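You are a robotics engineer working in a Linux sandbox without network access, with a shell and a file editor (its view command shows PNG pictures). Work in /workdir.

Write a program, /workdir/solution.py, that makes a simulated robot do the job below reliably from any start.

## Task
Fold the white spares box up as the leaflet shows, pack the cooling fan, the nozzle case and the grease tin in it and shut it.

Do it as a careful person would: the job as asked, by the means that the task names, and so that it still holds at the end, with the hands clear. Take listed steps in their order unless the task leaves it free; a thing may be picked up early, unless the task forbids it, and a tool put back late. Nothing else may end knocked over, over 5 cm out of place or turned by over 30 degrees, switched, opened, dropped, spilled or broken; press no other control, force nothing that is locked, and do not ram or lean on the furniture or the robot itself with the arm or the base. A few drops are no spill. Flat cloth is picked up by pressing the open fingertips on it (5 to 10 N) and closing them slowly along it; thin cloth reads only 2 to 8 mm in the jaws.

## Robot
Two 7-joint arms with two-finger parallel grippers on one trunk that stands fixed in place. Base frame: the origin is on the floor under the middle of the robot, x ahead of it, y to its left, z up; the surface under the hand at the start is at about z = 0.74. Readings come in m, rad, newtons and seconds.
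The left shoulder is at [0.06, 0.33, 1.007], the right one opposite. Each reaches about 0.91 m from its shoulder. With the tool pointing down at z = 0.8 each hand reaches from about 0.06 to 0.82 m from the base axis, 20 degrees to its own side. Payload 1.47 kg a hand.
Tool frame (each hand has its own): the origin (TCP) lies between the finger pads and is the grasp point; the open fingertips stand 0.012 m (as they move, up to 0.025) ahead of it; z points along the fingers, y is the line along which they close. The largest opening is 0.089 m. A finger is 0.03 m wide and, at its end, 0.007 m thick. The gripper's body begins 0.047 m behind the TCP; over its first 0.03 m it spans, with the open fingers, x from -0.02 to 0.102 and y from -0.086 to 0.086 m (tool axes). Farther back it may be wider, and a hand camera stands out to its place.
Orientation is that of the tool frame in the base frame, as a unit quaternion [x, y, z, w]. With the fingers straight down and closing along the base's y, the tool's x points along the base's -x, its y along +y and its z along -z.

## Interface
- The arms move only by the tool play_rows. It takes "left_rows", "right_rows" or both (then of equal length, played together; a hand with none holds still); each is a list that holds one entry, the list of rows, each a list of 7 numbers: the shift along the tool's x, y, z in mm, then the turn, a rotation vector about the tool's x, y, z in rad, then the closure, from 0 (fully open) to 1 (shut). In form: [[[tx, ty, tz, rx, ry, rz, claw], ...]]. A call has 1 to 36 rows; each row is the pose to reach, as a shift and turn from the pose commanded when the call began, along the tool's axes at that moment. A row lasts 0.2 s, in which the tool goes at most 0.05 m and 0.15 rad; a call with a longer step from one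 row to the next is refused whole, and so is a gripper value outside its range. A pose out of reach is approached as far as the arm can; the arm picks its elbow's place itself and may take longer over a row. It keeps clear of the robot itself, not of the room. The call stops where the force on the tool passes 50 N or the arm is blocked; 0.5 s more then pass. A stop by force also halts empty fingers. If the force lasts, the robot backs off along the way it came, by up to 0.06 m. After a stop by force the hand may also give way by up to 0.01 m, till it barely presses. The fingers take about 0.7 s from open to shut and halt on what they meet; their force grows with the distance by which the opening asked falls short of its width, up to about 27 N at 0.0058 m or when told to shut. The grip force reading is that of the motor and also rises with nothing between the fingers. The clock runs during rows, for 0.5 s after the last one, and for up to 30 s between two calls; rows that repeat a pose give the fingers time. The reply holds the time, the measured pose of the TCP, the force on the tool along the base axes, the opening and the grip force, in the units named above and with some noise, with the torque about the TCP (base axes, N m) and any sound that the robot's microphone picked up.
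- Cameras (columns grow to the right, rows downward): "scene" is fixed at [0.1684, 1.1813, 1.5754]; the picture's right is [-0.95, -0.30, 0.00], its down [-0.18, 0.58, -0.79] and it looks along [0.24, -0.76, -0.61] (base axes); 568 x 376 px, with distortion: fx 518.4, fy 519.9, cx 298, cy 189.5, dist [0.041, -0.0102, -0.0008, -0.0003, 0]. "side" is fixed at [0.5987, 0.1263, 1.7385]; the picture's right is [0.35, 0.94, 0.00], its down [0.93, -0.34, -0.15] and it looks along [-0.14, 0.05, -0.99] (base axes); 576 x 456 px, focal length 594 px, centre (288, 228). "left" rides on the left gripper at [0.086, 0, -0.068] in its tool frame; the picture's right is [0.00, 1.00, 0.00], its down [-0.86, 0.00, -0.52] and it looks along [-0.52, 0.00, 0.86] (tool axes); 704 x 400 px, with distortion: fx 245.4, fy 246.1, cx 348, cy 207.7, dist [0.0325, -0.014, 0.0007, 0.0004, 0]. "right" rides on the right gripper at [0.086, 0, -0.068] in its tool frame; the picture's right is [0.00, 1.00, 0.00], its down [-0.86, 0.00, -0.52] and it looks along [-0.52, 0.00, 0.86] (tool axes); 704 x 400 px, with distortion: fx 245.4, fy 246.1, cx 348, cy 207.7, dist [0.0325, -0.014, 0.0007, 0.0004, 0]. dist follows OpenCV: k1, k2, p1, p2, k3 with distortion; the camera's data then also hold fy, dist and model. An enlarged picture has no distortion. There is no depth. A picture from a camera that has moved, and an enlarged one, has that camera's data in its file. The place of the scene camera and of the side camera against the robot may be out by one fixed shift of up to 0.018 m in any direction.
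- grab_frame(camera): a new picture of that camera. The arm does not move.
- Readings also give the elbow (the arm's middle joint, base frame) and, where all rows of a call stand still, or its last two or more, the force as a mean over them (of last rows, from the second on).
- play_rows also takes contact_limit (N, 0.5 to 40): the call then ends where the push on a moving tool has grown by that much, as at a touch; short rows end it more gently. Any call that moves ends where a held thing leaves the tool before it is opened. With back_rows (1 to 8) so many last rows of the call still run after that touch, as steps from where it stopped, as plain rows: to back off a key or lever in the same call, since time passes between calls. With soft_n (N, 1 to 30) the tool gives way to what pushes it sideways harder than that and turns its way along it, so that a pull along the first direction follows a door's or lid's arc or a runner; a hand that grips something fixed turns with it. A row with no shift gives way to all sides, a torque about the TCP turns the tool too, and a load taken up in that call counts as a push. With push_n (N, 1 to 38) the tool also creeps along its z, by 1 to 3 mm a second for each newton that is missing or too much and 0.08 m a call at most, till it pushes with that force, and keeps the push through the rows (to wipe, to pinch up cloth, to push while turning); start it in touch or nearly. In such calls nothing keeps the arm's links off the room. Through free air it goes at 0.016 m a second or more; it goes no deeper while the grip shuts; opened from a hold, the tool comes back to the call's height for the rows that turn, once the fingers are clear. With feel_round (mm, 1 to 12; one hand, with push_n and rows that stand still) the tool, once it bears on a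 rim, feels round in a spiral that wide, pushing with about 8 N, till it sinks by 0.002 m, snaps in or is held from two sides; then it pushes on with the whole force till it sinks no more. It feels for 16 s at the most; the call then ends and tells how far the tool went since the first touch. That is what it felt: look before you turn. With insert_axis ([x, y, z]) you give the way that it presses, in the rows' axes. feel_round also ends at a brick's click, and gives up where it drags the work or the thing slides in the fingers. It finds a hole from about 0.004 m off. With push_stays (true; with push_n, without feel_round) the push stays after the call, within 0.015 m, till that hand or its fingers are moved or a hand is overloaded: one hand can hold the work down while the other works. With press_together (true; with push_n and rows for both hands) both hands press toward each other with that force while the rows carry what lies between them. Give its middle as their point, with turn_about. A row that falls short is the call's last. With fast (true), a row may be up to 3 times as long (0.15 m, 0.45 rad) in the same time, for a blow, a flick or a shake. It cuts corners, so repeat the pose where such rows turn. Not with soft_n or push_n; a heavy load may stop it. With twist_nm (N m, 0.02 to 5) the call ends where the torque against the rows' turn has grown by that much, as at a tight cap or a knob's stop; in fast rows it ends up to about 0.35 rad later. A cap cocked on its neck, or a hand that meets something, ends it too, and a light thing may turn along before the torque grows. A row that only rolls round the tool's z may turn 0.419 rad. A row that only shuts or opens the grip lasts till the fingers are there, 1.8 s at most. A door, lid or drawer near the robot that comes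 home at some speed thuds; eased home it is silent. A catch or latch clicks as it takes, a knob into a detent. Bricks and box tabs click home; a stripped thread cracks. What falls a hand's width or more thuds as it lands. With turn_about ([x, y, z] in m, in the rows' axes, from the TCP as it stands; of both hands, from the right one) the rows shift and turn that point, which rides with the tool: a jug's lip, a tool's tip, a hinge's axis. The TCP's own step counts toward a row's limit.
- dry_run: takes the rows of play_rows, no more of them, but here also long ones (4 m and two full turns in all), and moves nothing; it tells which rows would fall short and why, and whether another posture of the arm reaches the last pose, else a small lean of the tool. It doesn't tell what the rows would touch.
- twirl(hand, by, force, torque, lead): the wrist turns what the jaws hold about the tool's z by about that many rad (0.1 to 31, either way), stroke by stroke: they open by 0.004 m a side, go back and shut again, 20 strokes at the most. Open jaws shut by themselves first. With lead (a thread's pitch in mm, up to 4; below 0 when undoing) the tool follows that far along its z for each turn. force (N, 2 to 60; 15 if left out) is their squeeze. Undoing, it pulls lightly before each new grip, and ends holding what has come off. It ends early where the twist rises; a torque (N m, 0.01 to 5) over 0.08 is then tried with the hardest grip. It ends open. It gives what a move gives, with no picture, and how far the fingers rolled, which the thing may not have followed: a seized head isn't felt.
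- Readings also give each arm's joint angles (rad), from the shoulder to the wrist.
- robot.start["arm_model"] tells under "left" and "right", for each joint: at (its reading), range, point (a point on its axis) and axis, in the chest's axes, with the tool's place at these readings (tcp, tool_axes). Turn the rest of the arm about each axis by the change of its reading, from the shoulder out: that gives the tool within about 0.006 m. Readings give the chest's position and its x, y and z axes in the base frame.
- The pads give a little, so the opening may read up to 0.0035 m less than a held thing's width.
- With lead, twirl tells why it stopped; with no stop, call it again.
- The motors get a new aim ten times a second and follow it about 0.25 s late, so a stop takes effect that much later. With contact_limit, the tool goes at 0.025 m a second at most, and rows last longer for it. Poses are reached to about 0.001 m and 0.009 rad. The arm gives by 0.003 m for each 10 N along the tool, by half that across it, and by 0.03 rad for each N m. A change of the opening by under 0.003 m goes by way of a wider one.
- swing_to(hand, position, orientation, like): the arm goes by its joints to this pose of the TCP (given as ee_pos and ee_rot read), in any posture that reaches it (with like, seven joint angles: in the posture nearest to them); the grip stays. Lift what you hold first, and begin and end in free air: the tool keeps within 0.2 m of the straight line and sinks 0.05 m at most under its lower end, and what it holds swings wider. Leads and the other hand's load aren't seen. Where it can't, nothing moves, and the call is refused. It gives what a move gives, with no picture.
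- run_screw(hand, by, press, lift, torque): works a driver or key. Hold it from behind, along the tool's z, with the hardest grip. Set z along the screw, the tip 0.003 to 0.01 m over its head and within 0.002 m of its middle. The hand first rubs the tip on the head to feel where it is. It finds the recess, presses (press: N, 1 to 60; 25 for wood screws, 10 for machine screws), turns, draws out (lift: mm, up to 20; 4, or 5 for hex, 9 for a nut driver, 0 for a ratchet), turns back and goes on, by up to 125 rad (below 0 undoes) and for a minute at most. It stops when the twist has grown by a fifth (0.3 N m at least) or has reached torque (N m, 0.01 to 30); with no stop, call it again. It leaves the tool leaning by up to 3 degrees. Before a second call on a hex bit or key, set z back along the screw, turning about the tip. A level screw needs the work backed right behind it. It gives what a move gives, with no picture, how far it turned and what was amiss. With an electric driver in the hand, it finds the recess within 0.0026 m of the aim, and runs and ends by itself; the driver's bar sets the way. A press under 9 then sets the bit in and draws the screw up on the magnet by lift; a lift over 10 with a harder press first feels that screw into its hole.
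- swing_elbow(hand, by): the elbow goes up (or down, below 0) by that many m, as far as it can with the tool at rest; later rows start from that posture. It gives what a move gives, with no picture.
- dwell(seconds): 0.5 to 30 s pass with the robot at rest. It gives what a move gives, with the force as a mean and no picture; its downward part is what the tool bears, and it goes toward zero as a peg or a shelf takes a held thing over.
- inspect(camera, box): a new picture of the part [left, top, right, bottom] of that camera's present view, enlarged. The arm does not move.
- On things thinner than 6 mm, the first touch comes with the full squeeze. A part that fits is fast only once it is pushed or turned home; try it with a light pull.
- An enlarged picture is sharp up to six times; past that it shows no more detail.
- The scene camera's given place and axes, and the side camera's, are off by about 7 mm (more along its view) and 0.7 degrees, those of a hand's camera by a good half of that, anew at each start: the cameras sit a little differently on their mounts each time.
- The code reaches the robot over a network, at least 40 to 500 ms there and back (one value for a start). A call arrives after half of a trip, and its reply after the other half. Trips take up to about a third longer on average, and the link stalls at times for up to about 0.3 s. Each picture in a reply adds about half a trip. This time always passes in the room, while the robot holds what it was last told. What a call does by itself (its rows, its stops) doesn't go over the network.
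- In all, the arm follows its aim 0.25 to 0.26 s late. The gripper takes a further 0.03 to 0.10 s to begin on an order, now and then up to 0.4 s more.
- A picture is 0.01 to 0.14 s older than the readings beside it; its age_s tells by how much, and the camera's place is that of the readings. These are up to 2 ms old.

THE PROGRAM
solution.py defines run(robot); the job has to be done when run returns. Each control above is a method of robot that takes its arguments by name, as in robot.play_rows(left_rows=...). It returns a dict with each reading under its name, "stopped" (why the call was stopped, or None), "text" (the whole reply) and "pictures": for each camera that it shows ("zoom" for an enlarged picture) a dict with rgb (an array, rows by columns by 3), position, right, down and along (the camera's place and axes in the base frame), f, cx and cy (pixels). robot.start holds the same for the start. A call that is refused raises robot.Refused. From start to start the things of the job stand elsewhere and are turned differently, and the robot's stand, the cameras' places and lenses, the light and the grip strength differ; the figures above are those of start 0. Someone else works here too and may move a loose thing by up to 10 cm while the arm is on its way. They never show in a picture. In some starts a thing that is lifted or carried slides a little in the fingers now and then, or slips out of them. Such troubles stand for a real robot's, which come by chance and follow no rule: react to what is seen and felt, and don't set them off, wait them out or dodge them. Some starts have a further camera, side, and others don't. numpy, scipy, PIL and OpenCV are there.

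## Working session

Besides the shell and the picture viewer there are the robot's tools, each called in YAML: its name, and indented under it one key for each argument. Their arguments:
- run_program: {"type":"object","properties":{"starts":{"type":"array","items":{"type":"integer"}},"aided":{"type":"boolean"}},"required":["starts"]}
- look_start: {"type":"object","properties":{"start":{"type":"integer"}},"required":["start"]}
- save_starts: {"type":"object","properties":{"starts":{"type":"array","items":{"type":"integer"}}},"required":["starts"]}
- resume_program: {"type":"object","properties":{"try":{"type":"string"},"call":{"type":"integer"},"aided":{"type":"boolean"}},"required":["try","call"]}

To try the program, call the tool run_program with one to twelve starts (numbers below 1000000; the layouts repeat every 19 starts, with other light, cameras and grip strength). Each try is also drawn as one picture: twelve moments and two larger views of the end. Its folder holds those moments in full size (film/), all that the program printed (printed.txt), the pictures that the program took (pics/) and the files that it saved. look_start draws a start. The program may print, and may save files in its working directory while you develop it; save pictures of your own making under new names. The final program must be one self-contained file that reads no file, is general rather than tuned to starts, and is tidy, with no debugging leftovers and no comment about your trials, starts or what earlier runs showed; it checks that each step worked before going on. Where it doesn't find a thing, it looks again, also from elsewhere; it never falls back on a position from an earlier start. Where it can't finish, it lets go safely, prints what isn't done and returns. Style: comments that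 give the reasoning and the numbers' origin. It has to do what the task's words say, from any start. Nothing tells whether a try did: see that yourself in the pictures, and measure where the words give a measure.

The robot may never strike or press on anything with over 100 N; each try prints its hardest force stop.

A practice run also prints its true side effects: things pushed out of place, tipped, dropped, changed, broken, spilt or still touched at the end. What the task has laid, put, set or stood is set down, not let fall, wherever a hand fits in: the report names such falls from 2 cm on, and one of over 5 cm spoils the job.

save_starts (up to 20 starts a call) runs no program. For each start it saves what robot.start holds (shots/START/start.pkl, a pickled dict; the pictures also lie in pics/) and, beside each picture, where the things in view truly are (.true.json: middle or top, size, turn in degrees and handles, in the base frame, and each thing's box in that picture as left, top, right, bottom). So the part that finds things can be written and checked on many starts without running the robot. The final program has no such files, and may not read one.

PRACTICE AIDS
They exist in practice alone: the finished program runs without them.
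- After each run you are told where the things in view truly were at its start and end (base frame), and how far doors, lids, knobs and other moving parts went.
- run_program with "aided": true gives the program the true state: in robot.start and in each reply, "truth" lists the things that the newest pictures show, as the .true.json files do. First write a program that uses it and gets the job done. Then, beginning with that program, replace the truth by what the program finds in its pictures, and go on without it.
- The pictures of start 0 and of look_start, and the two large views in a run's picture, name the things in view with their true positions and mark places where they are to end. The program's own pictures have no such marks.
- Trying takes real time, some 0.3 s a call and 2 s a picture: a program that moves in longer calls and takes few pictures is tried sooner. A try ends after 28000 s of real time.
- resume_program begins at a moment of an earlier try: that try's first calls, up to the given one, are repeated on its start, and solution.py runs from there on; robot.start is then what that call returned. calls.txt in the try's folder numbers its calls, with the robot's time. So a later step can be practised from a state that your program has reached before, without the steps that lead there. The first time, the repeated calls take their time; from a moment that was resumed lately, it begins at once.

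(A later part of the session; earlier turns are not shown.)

```bash
cd /workdir && cat src/k_pack.py src/m_steps.py src/z_run.py src/dev.txt; cat mk.py lg.sh
```

```text
    def lift_lid(self):
        """Lifts lid and back wall by the flap, so that they stay far enough off the table for a finger."""
        arm = self.left

        def action():
            start = self.box.angle['back wall']
            arm.travel(self.box.pose @ astride_flap(start, 45, 70)[0], 45)
            self.play(arm, [astride_flap(start, 45)], speed=80)
            try:
                self.play(arm, [astride_flap(start, 0)], rest=4, loaded=True)
                dev(self, 'pinch', arm.width, self.box.pose[:3, :3].T @ arm.force)  #D
                self.play(arm, [astride_flap(a, 0) for a in np.linspace(start, 55, 7)[1:]], speed=80, loaded=True, rest=5)
                dev(self, 'lifted', arm.width, self.box.pose[:3, :3].T @ arm.force)  #D
                self.play(arm, [astride_flap(40, 0), astride_flap(28, 0)], speed=80, loaded=True)
            finally:
                arm.go(arm.aim, 50, loaded=True, rest=2)
            self.play(arm, [astride_flap(28, 50, 75)], speed=80, loaded=True)
            self.box.angle['back wall'] = 16.0

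        def check():
            self.look(arm, 200, {'back wall': (0, 45)})
            return self.box.angle['back wall'] > 10

        self.persist(arm, action, check, 'the lid does not come off the table')

    def stand_back(self):
        """Stands the back wall up against the ears. It springs back half way, clear of the packing."""
        arm = self.left

        def action():
            arm.perch(self.box.pose @ behind_lid(330, 160, 20)[0], 0)
            self.play(arm, [behind_lid(330, 30, 45), behind_lid(255, 28, 45)], speed=120)
            self.rig.ceiling = 240.0
            self.play(arm, [round_back_wall(a, np.interp(a, [40, 80], [45, 35])) for a in range(20, 101, 10)],
                      speed=100, loaded=True)
            dev(self, 'upright', self.box.pose[:3, :3].T @ arm.force)  #D
            self.rig.call('dwell', seconds=20)
            self.play(arm, [round_back_wall(a, 40) for a in range(90, 34, -11)] + [behind_lid(320, 120, 30)],
                      speed=100, loaded=True)
            self.box.angle['back wall'] = 45.0

        def check():
            self.look(arm, 150, {'back wall': (0, 90)})
            return self.box.angle['back wall'] > 35

        self.persist(arm, action, check, 'the back wall does not stay up', tries=3)

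    # ----- packing -----

    def in_box(self, spare):
        x, y, _ = apply(inv(self.box.pose), (*spare[:2], TABLE))
        return abs(x) < 88 and abs(y) < 75

    def spot(self, view, middle, half):
        """Notes the spares that the view shows near `middle`, and returns their names."""
        found = find_spares([view], self.room, middle, half)
        dev_spares(self, found)  #D
        self.spares.update(found)
        self.packed -= {name for name, spare in found.items() if not self.in_box(spare)}
        return set(found)

    def seek(self, name):
        """Looks for a spare where it was last seen, then over the whole table."""
        arm = self.right
        spots = [(*self.spares.pop(name)[:2], TABLE + 250)] if name in self.spares else []
        for spot in spots + [(x, y, HIGH) for y in (-200, -380, -20, 160) for x in (400, 520)]:
            arm.travel(arm.raised(shift(*spot) @ facing(-60), 0), over=spot[2] - TABLE, strict=False)
            if name in self.spot(arm.view(), spot, 330):
                return
        raise Trouble(f'the {name} is not to be seen')

    def seek_all(self):
        for name in SPARES:
            if name not in self.spares:
                self.seek(name)

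    def finger_room(self, name, pose, gap):
        """How near the fingers in that pose come to the tray and to the other spares."""
        points = apply(pose, finger_points(gap))
        others = {other: spare for other, spare in self.spares.items() if other != name}
        return min(off_spares(others, points).min(), off_tray(apply(inv(self.box.pose), points)).min())

    def grip_on(self, name):
        """The best way to take that spare: (ease, opening, pose with the fingertips at the table). The
        case has to be taken across its width and the fan by two of its sides; the tin is round. The
        hand leans toward its shoulder only for a spare that it can't reach otherwise."""
        arm, (x, y, angle), options = self.right, self.spares[name], []
        toward = np.degrees(np.arctan2(arm.shoulder[1] - y, arm.shoulder[0] - x))
        cameras = angle + np.arange(0, 360, {'nozzle case': 180, 'cooling fan': 90, 'grease tin': 15}[name])
        for camera, lean, play in itertools.product(cameras, (0, 6, 12, 20), (22, 16, 10)):
            pose = gripping(name, x, y, camera, TABLE + CARD * self.in_box((x, y)), lean, toward)
            reach, roll = arm.to_spare(pose[:3, 3] + (0, 0, 85), pose)
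            gap = SPARES[name][1] + play
            hand = apply(pose, hand_points(gap))
            body = apply(inv(self.box.pose), hand[4:])
            ease = min(self.finger_room(name, pose, gap) / 8, play / 22, (reach - 12) / 20, (roll - 3) / 20,
                       self.room.off_leaflet(hand).min() / 20, 1 if body[:, 1].max() < 110 else off_tray(body).min() / 20)
            # Pads that tilt against the spare's sides hold it by two edges only.
            ease -= lean / 100 + 2 * abs(pose[2, 1]) + (175 - roll) / 2000
            options.append((ease, gap, pose))
        return max(options, key=lambda option: option[0])

    def place_for(self, name):
        """The spare's place on the floor (box frame), or if something lies there, the nearest free one.
        The places keep clear of the wings and the flap, which come down inside the walls."""
        length, width = SPARES[name]
        body = np.array([(x * length / 2, y * width / 2, 15) for x in (-1, 0, 1) for y in (-1, 0, 1)])
        others = {other: spare for other, spare in self.spares.items() if other != name}
        places = [(x, y) for x in range(-44, 45, 4) for y in range(-58 + length // 2, 68 - length // 2, 4)]
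        for place in [PLACES[name]] + sorted(places, key=lambda p: np.linalg.norm(vec(*p) - PLACES[name])):
            pose = self.box.pose @ gripping(name, *place, 90, 8)
            if self.finger_room(name, pose, width + 9) > 2 and off_spares(others, apply(pose, body)).min() > 4:
                return place
        raise Trouble(f'there is no room for the {name}')

    def pick(self, name):
        """Takes the spare, if a last look from close above finds it where it was. Returns whether."""
        arm, width = self.right, SPARES[name][1]
        (_, gap, pose), known = self.grip_on(name), self.spares[name]
        arm.perch(pose, gap)
        arm.go(shift(z=85) @ pose)
        if name not in self.spot(arm.view(), known, 150):  # it is gone, or the lamp's glare hides it from here
            self.seek(name)
        ease, gap, pose = self.grip_on(name)
        if np.linalg.norm((self.spares[name] - known)[:2]) > 12 or ease < -0.3:
            return False
        arm.follow([*arm.between(arm.pose, shift(z=85) @ pose), (shift(z=85) @ pose, gap), shift(z=36) @ pose])
        if arm.go(shift(z=5) @ pose, speed=25, contact_limit=8):
            raise Trouble(f'a finger came down on something beside the {name}')
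        arm.go(arm.aim, 0, loaded=True, rest=3)
        dev(self, 'gripped', name, arm.width, arm.force)  #D
        if abs(arm.width - width) > 5:
            raise Trouble(f'the {name} is not between the fingers')
        self.picked_at = arm.pose
        return True

    def carry(self, name, place):
        """Into the box: just clear of the other spares as far as the wall, then just clear of that."""
        arm = self.right
        goal, start = self.box.pose @ gripping(name, *place, 90, 72), arm.pose
        way = [shift(z=28) @ start]
        line = np.linspace(start[:3, 3], goal[:3, 3], 40)
        near = np.flatnonzero(off_tray(apply(inv(self.box.pose), line)) < 55)[0]
        if near:
            outside = goal.copy()
            outside[:3, 3] = *line[near, :2], way[0][2, 3]
            way += [*arm.between(way[0], outside), arm.raised(outside, 0)]
        way.append(shift(z=goal[2, 3] - way[-1][2, 3]) @ way[-1])
        arm.follow([*way, *arm.between(way[-1], goal), goal], speed=120)
        dev(self, 'over', name, arm.width, arm.force)  #D
        if arm.width < 12:
            raise Trouble(f'the {name} slipped out of the fingers')
        arm.go(shift(z=-33) @ goal, speed=60)
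        self.set_down(24)
        self.spares[name] = vec(*apply(self.box.pose, (*place, 0))[:2], self.box.place[2] + 90)
        self.packed.add(name)

    def set_down(self, highest):
        """Lowers what the right hand holds till it touches. Lets go if the fingertips are then no higher
        than `highest`: a spare that has slid down in the grip touches early, but not as early as on another."""
        arm = self.right
        arm.go(shift(z=TABLE + 2 - apply(arm.pose, tip(arm.width))[2]) @ arm.pose, speed=20, contact_limit=3)
        height = apply(arm.pose, tip(arm.width))[2] - TABLE
        dev(self, 'set down', height, arm.width, arm.force)  #D
        if height > highest:
            raise Trouble('the spare does not get down')
        arm.go(arm.pose, arm.width + 9, rest=3)
        self.picked_at = None
        arm.rise(110, speed=80)

    def put_back(self):
        """After a mishap: what is still between the fingers goes back to where it was taken from."""
        arm = self.right
        if self.picked_at is not None and arm.width > 12:
            arm.rise(100, speed=60)
            arm.follow([*arm.between(arm.pose, arm.raised(self.picked_at, 100)), arm.raised(self.picked_at, 100),
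                        shift(z=30) @ self.picked_at], speed=100, strict=False)
            self.set_down(45)
        else:
            self.picked_at = None
            arm.go(arm.pose, min(OPEN, arm.width + 10), rest=2)
            arm.rise(110, speed=60)

    # ----- shutting -----

    def bring_lid_down(self):
        """The left hand brings the lid over while the right one backs the front wall, since nothing
        holds the box now. The right hand then bends the flap in and guides it down inside the wall.
        The lid has no stop and could be pressed into the box, so it is pressed level by position."""
        left, right = self.left, self.right

        def gently(arm, way, speed):
            self.play(arm, way, speed=speed, loaded=True)
            dev(self, 'shut ' + arm.side, self.box.pose[:3, :3].T @ arm.force)  #D
            if np.linalg.norm(arm.force) > 14:  # a lid that runs free takes 5 N at the most
                raise Trouble('the lid catches on something')

        def withdraw():
            y, z = apply(inv(self.box.pose) @ right.pose, tip(0, 0, -15))[1:]
            self.play(right, [before_flap(min(y - 20, -100), z + 3), before_flap(-125, 110)], speed=60)

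        right.perch(self.box.pose @ before_flap(-125, 110, 30)[0], 0, inward=42)
        self.play(right, [before_flap(-125, 110, 30)])
        self.play(right, [before_flap(-100, 44, 30), before_flap(-83.5, 44, 30)], speed=80)
        behind = self.box.pose @ shift(y=70, z=25) @ round_back_wall(30, 55, OPEN)[0]  # the lower finger just clears the table
        left.perch(behind, OPEN)
        left.go(behind)
        try:
            gently(left, [round_back_wall(a, np.interp(a, [40, 90], [55, 40]), OPEN) for a in np.linspace(30, 100, 6)], 100)
            gently(left, [on_lid(75, 125), *map(on_lid, (70, 60, 50, 40))], 70)
            gently(left, [on_lid(32), on_lid(24)], 40)
            gently(right, [before_flap(-105, 50, 30), before_flap(-110, 112), on_flap(24, 50), on_flap(24, 66)], 80)
            gently(right, [on_flap(24, 85), on_flap(24, 100), on_flap(23, 118)], 30)
            gently(right, [on_flap(18, 118), on_flap(13.5, 116)], 30)
            gently(left, [behind_lid(4.2, 65.5, 24, OPEN)], 30)
        except Trouble:
            withdraw()
            left.go(shift(*self.box.pose[:3, :3] @ (0, 20, 80)) @ left.pose, speed=60)
            raise
        withdraw()
        self.play(left, [behind_lid(4.2, 52, 24, OPEN)], speed=15, loaded=True, contact_limit=15)
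        dev(self, 'level', apply(inv(self.box.pose) @ left.pose, tip(OPEN, 1)), self.box.pose[:3, :3].T @ left.force)  #D
        self.rig.call('dwell', seconds=30)
        self.play(left, [behind_lid(8, 62, 24, OPEN)], speed=10)
        self.play(left, [behind_lid(25, 140, 24, OPEN)], speed=80)

    def press_lid(self):
        """Presses a lid level that stands only a little proud."""
        arm = self.right
        arm.travel(self.box.pose @ before_flap(-40, 100, 0)[0], 0)
        self.play(arm, [before_flap(-40, 52, 0)], speed=25, contact_limit=15)
        dev(self, 'pressed', apply(inv(self.box.pose) @ arm.pose, tip()), arm.force)  #D
        self.rig.call('dwell', seconds=20)
        arm.rise(110, speed=30)

    # ----- the steps of the leaflet -----

    def fold_sides(self):
        self.stage(tray_poses(self.left, self.right), lid_poses(self.left, self.right))
        self.hold(self.right, -55, 27, 130)
        for side in SIDES.values():
            self.fold(f'{side} side', 158, 30, 82, 130)

    def fold_ears(self):
        for s in (1, -1):
            self.fold_ear(self.left, s)
        self.left.rise(150)
        self.release()
        self.hold(self.left, 35, 30, -110)
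        for s in (1, -1):
            self.fold_ear(self.right, s)
            self.square_side(s)

    def lock_front(self):
        def action():
            self.rig.clicks = 0
            self.tuck_in()
            self.seat()
            self.locked = True
            self.box.angle.update(dict.fromkeys(LOCKED, 90.0))

        def check():
            place = self.box.place
            self.look(self.right, -110, None if self.locked else
                      {'inner wall': (1, 99), 'wall top': (1, 99), 'front wall': (30, 99)})
            if not self.locked and np.abs(self.box.place - place).max() < 8:
                self.box.place = place  # it is pinned down, and a half-rolled wall misleads the fit
            return self.locked

        self.raise_front()
        self.persist(self.right, action, check, 'the front wall does not lock', tries=3)
        self.release()

    def fold_lid(self):
        self.stage(lid_poses(self.left, self.right))
        self.hold(self.right, 170, 25, 270)
        for side in SIDES.values():
            self.fold(f'{side} lid wing', 168, 15, 91, 270)
        self.fold('lid flap', 135, 0, 55, 230)  # from farther back it would be seen edge-on
        self.release(park=False)

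    def raise_back(self):
        self.hold(self.right, 25, 25, 200)
        self.lift_lid()
        self.stand_back()
        self.park(self.left)
        self.release(park=False)

    def pack(self):
        for _ in range(15):
            self.spot(self.look(self.right, -120), apply(self.box.pose, (0, -160, 0)), 300)
            loose = [name for name in SPARES if name not in self.packed]
            if not loose:
                return
            self.seek_all()
            # The easiest first, and of those the nearest: it makes room, and nothing is carried over it.
            name = max(loose, key=lambda n: min(self.grip_on(n)[0], 0.8)
                       - np.linalg.norm(self.spares[n][:2] - self.box.place[:2]) / 2000)
            if self.in_box(self.spares[name]) and self.grip_on(name)[0] < 0:
                self.packed.add(name)
                continue
            try:
                place = self.place_for(name)
                if self.pick(name):
                    self.carry(name, place)
            except Trouble as why:
                print(f'Trying again, as {why}.')
                self.put_back()
        raise Trouble('not all the spares are in the box')

    def shut(self):
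        def gape():
            return 180 - self.box.angle['back wall'] - self.box.angle['lid']

        def action():
            if gape() < 14:
                self.press_lid()
            else:
                self.bring_lid_down()
            self.box.angle.update({'back wall': 88.0, 'lid': 91.0, 'lid flap': 89.0, 'left lid wing': 92.0, 'right lid wing': 92.0})

        def check():
            self.park(self.left)
            self.rig.call('dwell', seconds=10)
            view = self.look(self.right, -110, {'lid': (52, 100), 'back wall': (76, 91)})
            if any(map(self.in_box, find_spares([view], self.room, self.box.place, 120).values())):
                self.box.angle.update({'back wall': 70.0, 'lid': 46.0, 'lid flap': 60.0})  # sprung open
            return self.box.angle['back wall'] > 83 and gape() < 5

        self.look(self.right, -120)
        self.persist(self.right, action, check, 'the lid does not stay shut')

    def let_go(self):
        """Leaves nothing held and both hands clear."""
        for arm in (self.right, self.left):
            try:
                if arm is self.right and self.picked_at is not None:
                    self.put_back()
                arm.rise(self.rig.ceiling, speed=60)
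                self.park(arm)
            except Trouble as why:
                print(f'The {arm.side} hand stays where it is, as {why}.')


def run(robot):
    dev_prepare(robot)  #D
    job = Job(robot)
    steps = [('finding the blank', job.survey), ('folding the sides up', job.fold_sides),
             ('turning the ears in', job.fold_ears), ('locking the front wall', job.lock_front),
             ('folding the wings and the flap', job.fold_lid), ('raising the back wall', job.raise_back),
             ('packing the spares', job.pack), ('shutting the lid', job.shut)]
    steps = dev_start(job, steps)  #D
    try:
        while steps:
            dev_save(job, steps[0][1].__name__)  #D
            steps[0][1]()
            steps.pop(0)
        print('The box is folded, packed and shut.')
    except Trouble as why:
        print(f'Stopped, as {why}. Not done: {", ".join(name for name, _ in steps)}.')
    dev_save(job, 'end')  #D
    job.let_go()

# ---- development aids ----
import pickle, base64, json
np.set_printoptions(precision=1, suppress=True, linewidth=250)
TRUTH = {}; FRESH = set(); NCALL = [0]; LOG = []; FIRST = LAST = STATE = None
def short(n): return ''.join(w[0] for w in n.split())
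def log(*a):
    with open('log.txt', 'a') as f: print(*a, file=f)
def dev_call(rig, name, args, reply):
    NCALL[0] += 1; FRESH.clear()
    for t in reply.get('truth', []) or []:
        n = t['name'].replace('white spares box', '').strip(); TRUTH[n] = t; FRESH.add(n)
    if 'left_ee_pos' in reply and name != 'grab_frame':
        with open('joints.txt', 'a') as f: print(NCALL[0], 't%.1f' % reply['clock'], name[:5], *[x for s in ('left', 'right') for x in (s[0].upper(), np.round(np.array(reply[s + '_ee_pos']) * 1000).astype(int), np.round(np.degrees(reply[s + '_joint angles'])).astype(int), np.round(np.array(reply[s + '_elbow']) * 1000).astype(int))], 'F', *[tuple(int(round(v)) for v in reply[s + '_ft_force']) for s in ('left', 'right')], file=f)
    if reply.get('stopped'): log('   STOP', reply['stopped'][:150])
    if 'passed its limit' in (reply.get('stopped') or ''): open('stops.txt', 'a').write('\n'.join(l for l in reply['text'].split('\n') if not l.startswith('truth')) + '\n\n')
    for l in reply['text'].split('\n'):
        if any(k in l for k in ('heard', 'short', 'left the', 'slip')) and not l.startswith('truth'): log('   TEXT', l[:170])
LOOKS = []
def dev_spares(job, found):
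    log('   spares', *['%s %s' % (short(n), v) + (' err %s' % (v[:2] - np.array(TRUTH[n]['centre'][:2]) * 1000) if n in TRUTH else '') for n, v in found.items()], '| unseen', [short(n) for n in SPARES if n in FRESH and n not in found])
def dev(job, tag, *a, box=None, view=None):
    s = ''
    if view is not None:
        LOOKS.append((NCALL[0], tag, box.place, dict(box.angle), view.nominal[:3, 3], dict(view.eye.__dict__), {n: TRUTH[n] for n in FRESH})); pickle.dump(LOOKS, open('looks.pkl', 'wb'))
    if box is not None:
        T = TRUTH.get('')
        s = str(box.place) + (' err ' + str(box.place - [T['centre'][0] * 1000, T['centre'][1] * 1000, T['yaw']]) if T else '')
        s += ' ' + ' '.join('%s %.0f' % (short(n), v) + ('/%.0f' % TRUTH[n]['now'] if n in FRESH else '') for n, v in box.angle.items() if v or (n in FRESH and abs(TRUTH[n].get('now', 0)) > 2))
    elif FRESH:
        new = {n: round(TRUTH[n]['now']) for n in FRESH if 'now' in TRUTH[n]}
        s = ' '.join('%s=%d' % (short(n), v) for n, v in sorted(new.items()) if abs(v - OLD.get(n, 0)) >= 2)
        OLD.update({n: v for n, v in new.items() if abs(v - OLD.get(n, 0)) >= 2})
    log('%d t%.0f' % (NCALL[0], job.rig.last['clock']), tag, *[round(float(x), 2) if isinstance(x, float) else x for x in a], s)
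OLD = {}
def dev_save(job, name):
    d = dict(box=job.box and (job.box.place, job.box.angle), room=job.room and job.room.__dict__, spares=job.spares, packed=job.packed, locked=job.locked,
             holder=job.holder and (job.holder[0].side, *job.holder[1:]), arms={a.side: (a.aim, a.gap, a.eye.__dict__) for a in (job.left, job.right)}, n=NCALL[0], ceiling=job.rig.ceiling)
    pickle.dump(d, open('state_%s.pkl' % name, 'wb')); log('=====', name, 'call', NCALL[0], 't', job.rig.last['clock'], job.left.reading('joint angles'), job.right.reading('joint angles'))
def dev_prepare(robot):
    if STATE: robot.start['arm_model'] = MODEL
def dev_start(job, steps):
    names = [s[1].__name__ for s in steps]
    if STATE:
        d = pickle.loads(base64.b64decode(STATE)); job.box = Box(*d['box']); job.room = Room.__new__(Room); job.room.__dict__ = d['room']
        job.spares, job.packed, job.locked = d['spares'], set(d['packed']), d['locked']; NCALL[0] = d['n']; job.rig.ceiling = d.get('ceiling', 100.0)
        job.holder = d['holder'] and (getattr(job, d['holder'][0]), *d['holder'][1:])
        for s, (aim, gap, eye) in d['arms'].items(): a = getattr(job, s); a.aim, a.gap, a.eye.__dict__ = aim, gap, eye
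    return steps[names.index(FIRST) if FIRST else 0:names.index(LAST) + 1 if LAST else None]
"""mk.py final | mk.py [from=runs/X:step] [last=step] [extra=file]"""
import sys,glob,base64,py_compile,pickle
a=dict(x.split('=') for x in sys.argv[1:] if '=' in x)
s=''.join(open(f).read() for f in sorted(glob.glob('/workdir/src/*.py')))
if 'final' in sys.argv: s=''.join(l for l in s.splitlines(True) if not l.rstrip().endswith('#D'))
else:
    s+=open('/workdir/src/dev.txt').read()
    if 'from' in a:
        d,n=a['from'].split(':'); b=open(f'{d}/state_{n}.pkl','rb').read()
        s+=f"MODEL={pickle.load(open('/workdir/shots/11/start.pkl','rb'))['arm_model']!r}\nFIRST={a.get('first',n)!r}\nSTATE={base64.b64encode(b)!r}\n"; print('resume at call',pickle.loads(b)['n'])
    if 'last' in a: s+=f"LAST={a['last']!r}\n"
    if 'extra' in a: s+=open(a['extra']).read()
open('/workdir/solution.py','w').write(s); py_compile.compile('/workdir/solution.py',doraise=True); print(len(s.splitlines()),'lines')
#!/bin/bash
# lg.sh run from-step [to-step]
sed -n "/===== $2/,/===== ${3:-nothing}/p" runs/$1/log.txt | sed -E 's/ (fw|wt|iw|ls|rs|lfe|rfe|lbe|rbe|llw|rlw) -?[0-9]+(\/-?[0-9]+)?//g; s/ +/ /g; s/\[ /[/g; s/stopped in //; s/ \(right hand\): the force on the tool changed by.*/ touch/' | cut -c1-170
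```

run_program:
  starts: [15,26,29,36,33,22,30,35]
  aided: true

```text
start 15: the program ran to its end; ended at 1155 s after 368 calls; force stops 0; side effects: none; picture: runs/056_start15/film.png
truly, at the start (base frame, m): white spares box middle [0.355, 0.133, 0.741], turned -4.0 degrees; cooling fan middle [0.305, -0.161, 0.75], turned 17.0 degrees; white spares box inside top [0.355, 0.135, 0.743], turned -4.0 degrees; nozzle case middle [0.504, -0.104, 0.75], turned -141.0 degrees; grease tin middle [0.587, 0.031, 0.75], turned -161.0 degrees; leaflet middle [0.671, 0.297, 0.873], turned -82.0 degrees; white spares box right back ear middle [0.479, 0.23, 0.741], turned to 0.0 degrees (shut 90.0, open 0.0); white spares box right lid wing middle [0.477, 0.335, 0.741], turned to 0.0 degrees (shut 90.0, open 0.0); white spares box right side middle [0.471, 0.124, 0.741], turned to 0.0 degrees (shut 90.0, open 0.0); white spares box back wall middle [0.363, 0.239, 0.741], turned to -0.0 degrees (shut 90.0, open 0.0); white spares box lid middle [0.371, 0.34, 0.741], turned to 0.0 degrees (shut 90.0, open 0.0); white spares box inner wall middle [0.343, -0.028, 0.741], turned to 0.0 degrees (shut 90.0, open 0.0); white spares box wall top middle [0.345, -0.001, 0.741], turned to -0.0 degrees (shut 90.0, open 0.0); white spares box right front ear middle [0.463, 0.017, 0.741], turned to -0.0 degrees (shut 90.0, open 0.0); white spares box lid flap middle [0.378, 0.436, 0.741], turned to 0.0 degrees (shut 90.0, open 0.0); white spares box front wall middle [0.347, 0.027, 0.741], turned to -0.0 degrees (shut 90.0, open 0.0)
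truly, at the end (base frame, m): white spares box middle [0.357, -0.026, 0.741], turned -13.0 degrees; cooling fan middle [0.39, -0.069, 0.753], turned 77.0 degrees; white spares box inside top [0.357, -0.024, 0.743], turned -13.0 degrees; nozzle case middle [0.319, -0.019, 0.753], turned -103.0 degrees; grease tin middle [0.402, -0.002, 0.753], turned -174.0 degrees
truly, parts that move: white spares box right back ear turns from 90 (shut) to 0 (open) degrees: 0 at the start, -27.3 to 167.1 on the way, 90.6 at the end; white spares box right lid wing turns from 90 (shut) to 0 (open) degrees: 0 at the start, 0 to 164.5 on the way, 98.4 at the end; white spares box right side turns from 90 (shut) to 0 (open) degrees: 0 at the start, 0 to 145.9 on the way, 89.2 at the end; white spares box back wall turns from 90 (shut) to 0 (open) degrees: -0 at the start, -1.3 to 90.8 on the way, 87.5 at the end; white spares box lid turns from 90 (shut) to 0 (open) degrees: 0 at the start, -0.3 to 91.6 on the way, 91.6 at the end; white spares box inner wall turns from 90 (shut) to 0 (open) degrees: 0 at the start, 0 to 108.1 on the way, 89.8 at the end; white spares box wall top turns from 90 (shut) to 0 (open) degrees: -0 at the start, -0 to 98.6 on the way, 89.4 at the end; white spares box right front ear turns from 90 (shut) to 0 (open) degrees: -0 at the start, -27.3 to 170.4 on the way, 89.6 at the end
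The box is folded, packed and shut.

start 26: the program ran to its end; ended at 1034 s after 364 calls; force stops 1, the hardest at 50 N; side effects: none; picture: runs/056_start26/film.png
truly, at the start (base frame, m): white spares box middle [0.358, 0.106, 0.741], turned -19.0 degrees; cooling fan middle [0.328, -0.163, 0.75], turned -169.0 degrees; white spares box inside top [0.359, 0.108, 0.743], turned -19.0 degrees; nozzle case middle [0.463, -0.193, 0.75], turned -66.0 degrees; grease tin middle [0.553, -0.102, 0.75], turned 126.0 degrees; white spares box back wall middle [0.394, 0.206, 0.741], turned to -0.0 degrees (shut 90.0, open 0.0); white spares box right back ear middle [0.503, 0.167, 0.741], turned to 0.0 degrees (shut 90.0, open 0.0); white spares box right side middle [0.468, 0.067, 0.741], turned to 0.0 degrees (shut 90.0, open 0.0); white spares box lid middle [0.427, 0.302, 0.741], turned to 0.0 degrees (shut 90.0, open 0.0); white spares box right lid wing middle [0.528, 0.269, 0.741], turned to 0.0 degrees (shut 90.0, open 0.0); white spares box left back ear middle [0.284, 0.245, 0.741], turned to 0.0 degrees (shut 90.0, open 0.0); white spares box left side middle [0.249, 0.145, 0.741], turned to 0.0 degrees (shut 90.0, open 0.0); white spares box left lid wing middle [0.329, 0.34, 0.741], turned to 0.0 degrees (shut 90.0, open 0.0); white spares box front wall middle [0.323, 0.006, 0.741], turned to -0.0 degrees (shut 90.0, open 0.0); white spares box right front ear middle [0.432, -0.034, 0.741], turned to -0.0 degrees (shut 90.0, open 0.0); leaflet middle [0.732, 0.179, 0.873], turned -104.0 degrees
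truly, at the end (base frame, m): white spares box middle [0.388, 0.096, 0.741], turned -15.0 degrees; cooling fan middle [0.42, 0.06, 0.753], turned -105.0 degrees; white spares box inside top [0.389, 0.098, 0.743], turned -15.0 degrees; nozzle case middle [0.35, 0.107, 0.753], turned 75.0 degrees; grease tin middle [0.437, 0.12, 0.753], turned -176.0 degrees; white spares box left back ear middle [0.347, 0.188, 0.766], turned to 90.5 degrees (shut 90.0, open 0.0); white spares box back wall middle [0.41, 0.176, 0.766], turned to 87.5 degrees (shut 90.0, open 0.0)
truly, parts that move: white spares box back wall turns from 90 (shut) to 0 (open) degrees: -0 at the start, -0.1 to 90.8 on the way, 87.5 at the end; white spares box right back ear turns from 90 (shut) to 0 (open) degrees: 0 at the start, -26.4 to 165.9 on the way, 90.4 at the end; white spares box right side turns from 90 (shut) to 0 (open) degrees: 0 at the start, 0 to 145.6 on the way, 89.2 at the end; white spares box lid turns from 90 (shut) to 0 (open) degrees: 0 at the start, -0.3 to 91.5 on the way, 91.5 at the end; white spares box right lid wing turns from 90 (shut) to 0 (open) degrees: 0 at the start, 0 to 164.9 on the way, 98.6 at the end; white spares box left back ear turns from 90 (shut) to 0 (open) degrees: 0 at the start, -38.2 to 164.9 on the way, 90.5 at the end; white spares box left side turns from 90 (shut) to 0 (open) degrees: 0 at the start, 0 to 149 on the way, 89.3 at the end; white spares box left lid wing turns from 90 (shut) to 0 (open) degrees: 0 at the start, 0 to 162.7 on the way, 97.3 at the end
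Trying again, as the left hand was stopped in row 3 (right hand): the force on the tool passed its limit at 50 N (the readings are from after the stop); the commanded pose is now the measured one.
Trying again, as the nozzle case is not between the fingers.
The box is folded, packed and shut.

start 29: the program ran to its end; ended at 1043 s after 360 calls; force stops 0; side effects: none; picture: runs/056_start29/film.png
truly, at the start (base frame, m): white spares box middle [0.481, 0.196, 0.741], turned -12.0 degrees; cooling fan middle [0.365, -0.034, 0.75], turned 98.0 degrees; white spares box inside top [0.481, 0.197, 0.743], turned -12.0 degrees; nozzle case middle [0.603, -0.111, 0.75], turned 0.0 degrees; grease tin middle [0.499, -0.091, 0.75], turned 90.0 degrees; white spares box back wall middle [0.502, 0.3, 0.741], turned to -0.0 degrees (shut 90.0, open 0.0); white spares box left side middle [0.367, 0.219, 0.741], turned to 0.0 degrees (shut 90.0, open 0.0); white spares box left back ear middle [0.389, 0.323, 0.741], turned to 0.0 degrees (shut 90.0, open 0.0); white spares box right side middle [0.594, 0.172, 0.741], turned to 0.0 degrees (shut 90.0, open 0.0); white spares box front wall middle [0.459, 0.092, 0.741], turned to -0.0 degrees (shut 90.0, open 0.0); white spares box right back ear middle [0.616, 0.276, 0.741], turned to 0.0 degrees (shut 90.0, open 0.0); white spares box lid middle [0.523, 0.399, 0.741], turned to 0.0 degrees (shut 90.0, open 0.0); white spares box left front ear middle [0.345, 0.114, 0.741], turned to -0.0 degrees (shut 90.0, open 0.0); white spares box wall top middle [0.453, 0.064, 0.741], turned to -0.0 degrees (shut 90.0, open 0.0); white spares box left lid wing middle [0.42, 0.423, 0.741], turned to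 0.0 degrees (shut 90.0, open 0.0); white spares box inner wall middle [0.448, 0.037, 0.741], turned to 0.0 degrees (shut 90.0, open 0.0)
truly, at the end (base frame, m): white spares box middle [0.457, 0.136, 0.741], turned -7.0 degrees; cooling fan middle [0.493, 0.108, 0.753], turned 174.0 degrees; white spares box inside top [0.457, 0.138, 0.743], turned -7.0 degrees; nozzle case middle [0.417, 0.14, 0.753], turned 83.0 degrees; grease tin middle [0.5, 0.165, 0.753], turned 133.0 degrees; white spares box left back ear middle [0.402, 0.222, 0.766], turned to 89.4 degrees (shut 90.0, open 0.0); white spares box back wall middle [0.466, 0.218, 0.766], turned to 87.4 degrees (shut 90.0, open 0.0)
truly, parts that move: white spares box back wall turns from 90 (shut) to 0 (open) degrees: -0 at the start, -1.6 to 90.7 on the way, 87.4 at the end; white spares box left side turns from 90 (shut) to 0 (open) degrees: 0 at the start, 0 to 148 on the way, 89.5 at the end; white spares box left back ear turns from 90 (shut) to 0 (open) degrees: 0 at the start, -34 to 161.8 on the way, 89.4 at the end; white spares box right side turns from 90 (shut) to 0 (open) degrees: 0 at the start, 0 to 145.7 on the way, 89.2 at the end; white spares box front wall turns from 90 (shut) to 0 (open) degrees: -0 at the start, -0 to 91 on the way, 89.4 at the end; white spares box right back ear turns from 90 (shut) to 0 (open) degrees: 0 at the start, -26.7 to 162 on the way, 89.4 at the end; white spares box lid turns from 90 (shut) to 0 (open) degrees: 0 at the start, -0.3 to 91.8 on the way, 91.8 at the end; white spares box left front ear turns from 90 (shut) to 0 (open) degrees: -0 at the start, -34.1 to 165.6 on the way, 89.6 at the end
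Trying again, as the grease tin is not between the fingers.
The box is folded, packed and shut.

start 36: the program ran to its end; ended at 1142 s after 372 calls; force stops 0; side effects: none; picture: runs/056_start36/film.png
truly, at the start (base frame, m): white spares box middle [0.4, 0.061, 0.741], turned 17.0 degrees; cooling fan middle [0.433, -0.253, 0.75], turned 4.0 degrees; white spares box inside top [0.4, 0.063, 0.743], turned 17.0 degrees; nozzle case middle [0.544, -0.162, 0.75], turned -123.0 degrees; grease tin middle [0.309, -0.129, 0.75], turned 110.0 degrees; white spares box front wall middle [0.431, -0.041, 0.741], turned to -0.0 degrees (shut 90.0, open 0.0); white spares box left side middle [0.289, 0.027, 0.741], turned to 0.0 degrees (shut 90.0, open 0.0); white spares box wall top middle [0.439, -0.067, 0.741], turned to -0.0 degrees (shut 90.0, open 0.0); white spares box back wall middle [0.369, 0.163, 0.741], turned to 0.0 degrees (shut 90.0, open 0.0); white spares box right side middle [0.511, 0.095, 0.741], turned to 0.0 degrees (shut 90.0, open 0.0); white spares box left front ear middle [0.32, -0.075, 0.741], turned to -0.0 degrees (shut 90.0, open 0.0); white spares box inner wall middle [0.447, -0.094, 0.741], turned to -0.0 degrees (shut 90.0, open 0.0); white spares box left back ear middle [0.258, 0.129, 0.741], turned to 0.0 degrees (shut 90.0, open 0.0); white spares box right front ear middle [0.542, -0.008, 0.741], turned to -0.0 degrees (shut 90.0, open 0.0); white spares box right back ear middle [0.48, 0.196, 0.741], turned to 0.0 degrees (shut 90.0, open 0.0); white spares box lid middle [0.34, 0.259, 0.741], turned to 0.0 degrees (shut 90.0, open 0.0)
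truly, at the end (base frame, m): white spares box middle [0.43, 0.078, 0.741], turned 0.0 degrees; cooling fan middle [0.47, 0.052, 0.753], turned 90.0 degrees; white spares box inside top [0.43, 0.08, 0.743], turned 0.0 degrees; nozzle case middle [0.39, 0.077, 0.753], turned -90.0 degrees; grease tin middle [0.471, 0.108, 0.753], turned 155.0 degrees
truly, parts that move: white spares box front wall turns from 90 (shut) to 0 (open) degrees: -0 at the start, -0 to 91 on the way, 89.4 at the end; white spares box left side turns from 90 (shut) to 0 (open) degrees: 0 at the start, 0 to 148.6 on the way, 89.4 at the end; white spares box wall top turns from 90 (shut) to 0 (open) degrees: -0 at the start, -0 to 98.7 on the way, 88.9 at the end; white spares box back wall turns from 90 (shut) to 0 (open) degrees: 0 at the start, -0.1 to 90.8 on the way, 87.5 at the end; white spares box right side turns from 90 (shut) to 0 (open) degrees: 0 at the start, 0 to 145 on the way, 89.1 at the end; white spares box left front ear turns from 90 (shut) to 0 (open) degrees: -0 at the start, -36.7 to 165.9 on the way, 89.6 at the end; white spares box inner wall turns from 90 (shut) to 0 (open) degrees: -0 at the start, -0 to 109 on the way, 90.2 at the end; white spares box left back ear turns from 90 (shut) to 0 (open) degrees: 0 at the start, -36.6 to 163.3 on the way, 90.2 at the end
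Trying again, as a finger came down on something beside the cooling fan.
The box is folded, packed and shut.

start 33: the program ran to its end; ended at 1063 s after 370 calls; force stops 0; side effects: none; picture: runs/056_start33/film.png
truly, at the start (base frame, m): white spares box middle [0.462, 0.122, 0.741], turned -5.0 degrees; cooling fan middle [0.276, -0.07, 0.75], turned -130.0 degrees; white spares box inside top [0.462, 0.124, 0.743], turned -5.0 degrees; nozzle case middle [0.501, -0.156, 0.75], turned 60.0 degrees; grease tin middle [0.358, -0.155, 0.75], turned 0.0 degrees; white spares box inner wall middle [0.448, -0.039, 0.741], turned to 0.0 degrees (shut 90.0, open 0.0); white spares box wall top middle [0.451, -0.012, 0.741], turned to -0.0 degrees (shut 90.0, open 0.0); white spares box back wall middle [0.471, 0.228, 0.741], turned to -0.0 degrees (shut 90.0, open 0.0); white spares box left back ear middle [0.356, 0.237, 0.741], turned to 0.0 degrees (shut 90.0, open 0.0); white spares box left side middle [0.346, 0.132, 0.741], turned to 0.0 degrees (shut 90.0, open 0.0); white spares box front wall middle [0.453, 0.016, 0.741], turned to -0.0 degrees (shut 90.0, open 0.0); white spares box right front ear middle [0.569, 0.005, 0.741], turned to -0.0 degrees (shut 90.0, open 0.0); white spares box lid middle [0.48, 0.329, 0.741], turned to 0.0 degrees (shut 90.0, open 0.0); white spares box left lid wing middle [0.375, 0.341, 0.741], turned to 0.0 degrees (shut 90.0, open 0.0); white spares box right back ear middle [0.587, 0.218, 0.741], turned to 0.0 degrees (shut 90.0, open 0.0); white spares box right side middle [0.578, 0.112, 0.741], turned to 0.0 degrees (shut 90.0, open 0.0)
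truly, at the end (base frame, m): white spares box middle [0.426, 0.126, 0.741], turned -5.0 degrees; cooling fan middle [0.464, 0.092, 0.753], turned -96.0 degrees; white spares box inside top [0.426, 0.128, 0.743], turned -5.0 degrees; nozzle case middle [0.385, 0.13, 0.753], turned 85.0 degrees; grease tin middle [0.469, 0.153, 0.753], turned 54.0 degrees; white spares box left back ear middle [0.369, 0.21, 0.766], turned to 90.8 degrees (shut 90.0, open 0.0); white spares box back wall middle [0.433, 0.208, 0.766], turned to 87.6 degrees (shut 90.0, open 0.0)
truly, parts that move: white spares box inner wall turns from 90 (shut) to 0 (open) degrees: 0 at the start, 0 to 109.7 on the way, 86.9 at the end; white spares box wall top turns from 90 (shut) to 0 (open) degrees: -0 at the start, -0 to 98.5 on the way, 92.2 at the end; white spares box back wall turns from 90 (shut) to 0 (open) degrees: -0 at the start, -0.1 to 90.8 on the way, 87.6 at the end; white spares box left back ear turns from 90 (shut) to 0 (open) degrees: 0 at the start, -37.2 to 163.9 on the way, 90.8 at the end; white spares box left side turns from 90 (shut) to 0 (open) degrees: 0 at the start, 0 to 148.8 on the way, 90 at the end; white spares box front wall turns from 90 (shut) to 0 (open) degrees: -0 at the start, -0 to 91 on the way, 89.4 at the end; white spares box right front ear turns from 90 (shut) to 0 (open) degrees: -0 at the start, -27.9 to 165.2 on the way, 89.6 at the end; white spares box lid turns from 90 (shut) to 0 (open) degrees: 0 at the start, -0.3 to 92.6 on the way, 92.6 at the end
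Trying again, as a finger came down on something beside the nozzle case.
Trying again, as the nozzle case slipped out of the fingers.
The box is folded, packed and shut.

start 22: the program ran to its end; ended at 1075 s after 361 calls; force stops 0; side effects: none; picture: runs/056_start22/film.png
truly, at the start (base frame, m): white spares box middle [0.534, 0.033, 0.741], turned 8.0 degrees; cooling fan middle [0.575, -0.216, 0.75], turned 9.0 degrees; white spares box inside top [0.533, 0.035, 0.743], turned 8.0 degrees; nozzle case middle [0.407, -0.176, 0.75], turned 15.0 degrees; grease tin middle [0.728, -0.105, 0.75], turned 44.0 degrees; white spares box left back ear middle [0.404, 0.122, 0.741], turned to 0.0 degrees (shut 90.0, open 0.0); white spares box left side middle [0.419, 0.017, 0.741], turned to 0.0 degrees (shut 90.0, open 0.0); white spares box left lid wing middle [0.4, 0.227, 0.741], turned to 0.0 degrees (shut 90.0, open 0.0); white spares box back wall middle [0.519, 0.138, 0.741], turned to -0.0 degrees (shut 90.0, open 0.0); white spares box left front ear middle [0.433, -0.089, 0.741], turned to -0.0 degrees (shut 90.0, open 0.0); white spares box lid middle [0.506, 0.238, 0.741], turned to 0.0 degrees (shut 90.0, open 0.0); white spares box inner wall middle [0.556, -0.127, 0.741], turned to 0.0 degrees (shut 90.0, open 0.0); white spares box wall top middle [0.552, -0.1, 0.741], turned to -0.0 degrees (shut 90.0, open 0.0); white spares box front wall middle [0.548, -0.072, 0.741], turned to -0.0 degrees (shut 90.0, open 0.0); white spares box lid flap middle [0.492, 0.334, 0.741], turned to 0.0 degrees (shut 90.0, open 0.0); white spares box right back ear middle [0.634, 0.153, 0.741], turned to 0.0 degrees (shut 90.0,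 open 0.0)
truly, at the end (base frame, m): white spares box middle [0.526, 0.028, 0.741], turned 7.0 degrees; cooling fan middle [0.567, 0.005, 0.753], turned 97.0 degrees; white spares box inside top [0.526, 0.03, 0.743], turned 7.0 degrees; nozzle case middle [0.487, 0.021, 0.753], turned 97.0 degrees; grease tin middle [0.561, 0.064, 0.753], turned 126.0 degrees
truly, parts that move: white spares box left back ear turns from 90 (shut) to 0 (open) degrees: 0 at the start, -32.7 to 164.7 on the way, 93.3 at the end; white spares box left side turns from 90 (shut) to 0 (open) degrees: 0 at the start, 0 to 147.7 on the way, 89.2 at the end; white spares box left lid wing turns from 90 (shut) to 0 (open) degrees: 0 at the start, 0 to 161.5 on the way, 96.7 at the end; white spares box back wall turns from 90 (shut) to 0 (open) degrees: -0 at the start, -0.1 to 90.8 on the way, 87.9 at the end; white spares box left front ear turns from 90 (shut) to 0 (open) degrees: -0 at the start, -32.7 to 171.7 on the way, 89.6 at the end; white spares box lid turns from 90 (shut) to 0 (open) degrees: 0 at the start, -0.4 to 91.8 on the way, 91.8 at the end; white spares box inner wall turns from 90 (shut) to 0 (open) degrees: 0 at the start, 0 to 109.4 on the way, 90.2 at the end; white spares box wall top turns from 90 (shut) to 0 (open) degrees: -0 at the start, -0 to 98.6 on the way, 88.9 at the end
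Trying again, as the nozzle case slipped out of the fingers.
Trying again, as a finger came down on something beside the nozzle case.
Trying again, as the nozzle case slipped out of the fingers.
The box is folded, packed and shut.

start 30: the program ran to its end; ended at 958 s after 339 calls; force stops 0; side effects: none; picture: runs/056_start30/film.png
truly, at the start (base frame, m): white spares box middle [0.421, 0.008, 0.741], turned 1.0 degrees; cooling fan middle [0.449, -0.218, 0.75], turned 128.0 degrees; white spares box inside top [0.421, 0.01, 0.743], turned 1.0 degrees; nozzle case middle [0.314, -0.221, 0.75], turned -115.0 degrees; grease tin middle [0.62, -0.158, 0.75], turned -40.0 degrees; white spares box inner wall middle [0.423, -0.154, 0.741], turned to 0.0 degrees (shut 90.0, open 0.0); white spares box wall top middle [0.423, -0.126, 0.741], turned to -0.0 degrees (shut 90.0, open 0.0); white spares box back wall middle [0.42, 0.114, 0.741], turned to -0.0 degrees (shut 90.0, open 0.0); white spares box left side middle [0.305, 0.007, 0.741], turned to 0.0 degrees (shut 90.0, open 0.0); white spares box front wall middle [0.423, -0.098, 0.741], turned to -0.0 degrees (shut 90.0, open 0.0); white spares box left back ear middle [0.304, 0.113, 0.741], turned to 0.0 degrees (shut 90.0, open 0.0); white spares box left front ear middle [0.307, -0.101, 0.741], turned to -0.0 degrees (shut 90.0, open 0.0); white spares box right side middle [0.538, 0.009, 0.741], turned to 0.0 degrees (shut 90.0, open 0.0); white spares box right front ear middle [0.539, -0.098, 0.741], turned to -0.0 degrees (shut 90.0, open 0.0); white spares box right back ear middle [0.536, 0.115, 0.741], turned to 0.0 degrees (shut 90.0, open 0.0); white spares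 box lid middle [0.419, 0.215, 0.741], turned to 0.0 degrees (shut 90.0, open 0.0)
truly, at the end (base frame, m): white spares box middle [0.404, 0.029, 0.741], turned -3.0 degrees; cooling fan middle [0.442, -0.002, 0.753], turned 177.0 degrees; white spares box inside top [0.404, 0.031, 0.743], turned -3.0 degrees; nozzle case middle [0.365, 0.027, 0.753], turned -93.0 degrees; grease tin middle [0.446, 0.058, 0.753], turned 33.0 degrees
truly, parts that move: white spares box inner wall turns from 90 (shut) to 0 (open) degrees: 0 at the start, 0 to 109.4 on the way, 90.2 at the end; white spares box wall top turns from 90 (shut) to 0 (open) degrees: -0 at the start, -0 to 98.6 on the way, 89 at the end; white spares box back wall turns from 90 (shut) to 0 (open) degrees: -0 at the start, -0.2 to 90.7 on the way, 87.5 at the end; white spares box left side turns from 90 (shut) to 0 (open) degrees: 0 at the start, 0 to 149.4 on the way, 89.6 at the end; white spares box front wall turns from 90 (shut) to 0 (open) degrees: -0 at the start, -0 to 91 on the way, 89.4 at the end; white spares box left back ear turns from 90 (shut) to 0 (open) degrees: 0 at the start, -39.8 to 160.9 on the way, 89.4 at the end; white spares box left front ear turns from 90 (shut) to 0 (open) degrees: -0 at the start, -39.8 to 165.5 on the way, 89.6 at the end; white spares box right side turns from 90 (shut) to 0 (open) degrees: 0 at the start, 0 to 145.1 on the way, 89.3 at the end
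The box is folded, packed and shut.

start 35: the program ran to its end; ended at 1181 s after 422 calls; force stops 1, the hardest at 50 N; side effects: none; picture: runs/056_start35/film.png
truly, at the start (base frame, m): white spares box middle [0.371, 0.208, 0.741], turned 17.0 degrees; cooling fan middle [0.298, -0.161, 0.75], turned -93.0 degrees; white spares box inside top [0.37, 0.21, 0.743], turned 17.0 degrees; nozzle case middle [0.431, -0.111, 0.75], turned -46.0 degrees; grease tin middle [0.25, -0.042, 0.75], turned 33.0 degrees; white spares box back wall middle [0.341, 0.31, 0.741], turned to -0.0 degrees (shut 90.0, open 0.0); white spares box right back ear middle [0.452, 0.343, 0.741], turned to 0.0 degrees (shut 90.0, open 0.0); white spares box right side middle [0.482, 0.241, 0.741], turned to 0.0 degrees (shut 90.0, open 0.0); white spares box left back ear middle [0.23, 0.277, 0.741], turned to 0.0 degrees (shut 90.0, open 0.0); white spares box lid middle [0.312, 0.407, 0.741], turned to 0.0 degrees (shut 90.0, open 0.0); white spares box left side middle [0.26, 0.175, 0.741], turned to 0.0 degrees (shut 90.0, open 0.0); white spares box inner wall middle [0.417, 0.054, 0.741], turned to 0.0 degrees (shut 90.0, open 0.0); white spares box front wall middle [0.401, 0.107, 0.741], turned to -0.0 degrees (shut 90.0, open 0.0); white spares box right lid wing middle [0.413, 0.44, 0.741], turned to 0.0 degrees (shut 90.0, open 0.0); white spares box wall top middle [0.409, 0.08, 0.741], turned to -0.0 degrees (shut 90.0, open 0.0); white spares box right front ear middle [0.513, 0.138, 0.741], turned to -0.0 degrees (shut 90.0, open 0.0)
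truly, at the end (base frame, m): white spares box middle [0.479, 0.069, 0.741], turned 18.0 degrees; cooling fan middle [0.524, 0.054, 0.753], turned 18.0 degrees; white spares box inside top [0.478, 0.071, 0.743], turned 18.0 degrees; nozzle case middle [0.441, 0.053, 0.753], turned 108.0 degrees; grease tin middle [0.507, 0.112, 0.753], turned 99.0 degrees
truly, parts that move: white spares box back wall turns from 90 (shut) to 0 (open) degrees: -0 at the start, -1.1 to 90.8 on the way, 87.5 at the end; white spares box right back ear turns from 90 (shut) to 0 (open) degrees: 0 at the start, -43.6 to 163.3 on the way, 90.3 at the end; white spares box right side turns from 90 (shut) to 0 (open) degrees: 0 at the start, 0 to 150.4 on the way, 91 at the end; white spares box left back ear turns from 90 (shut) to 0 (open) degrees: 0 at the start, -27.9 to 163.5 on the way, 90.5 at the end; white spares box lid turns from 90 (shut) to 0 (open) degrees: 0 at the start, -0.4 to 92 on the way, 92 at the end; white spares box left side turns from 90 (shut) to 0 (open) degrees: 0 at the start, 0 to 146.6 on the way, 90.1 at the end; white spares box inner wall turns from 90 (shut) to 0 (open) degrees: 0 at the start, 0 to 109.1 on the way, 88.4 at the end; white spares box front wall turns from 90 (shut) to 0 (open) degrees: -0 at the start, -0 to 90.9 on the way, 89.4 at the end
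Trying again, as the edge slipped off the finger.
Trying again, as the grease tin slipped out of the fingers.
Trying again, as the cooling fan is not between the fingers.
The box is folded, packed and shut.
```

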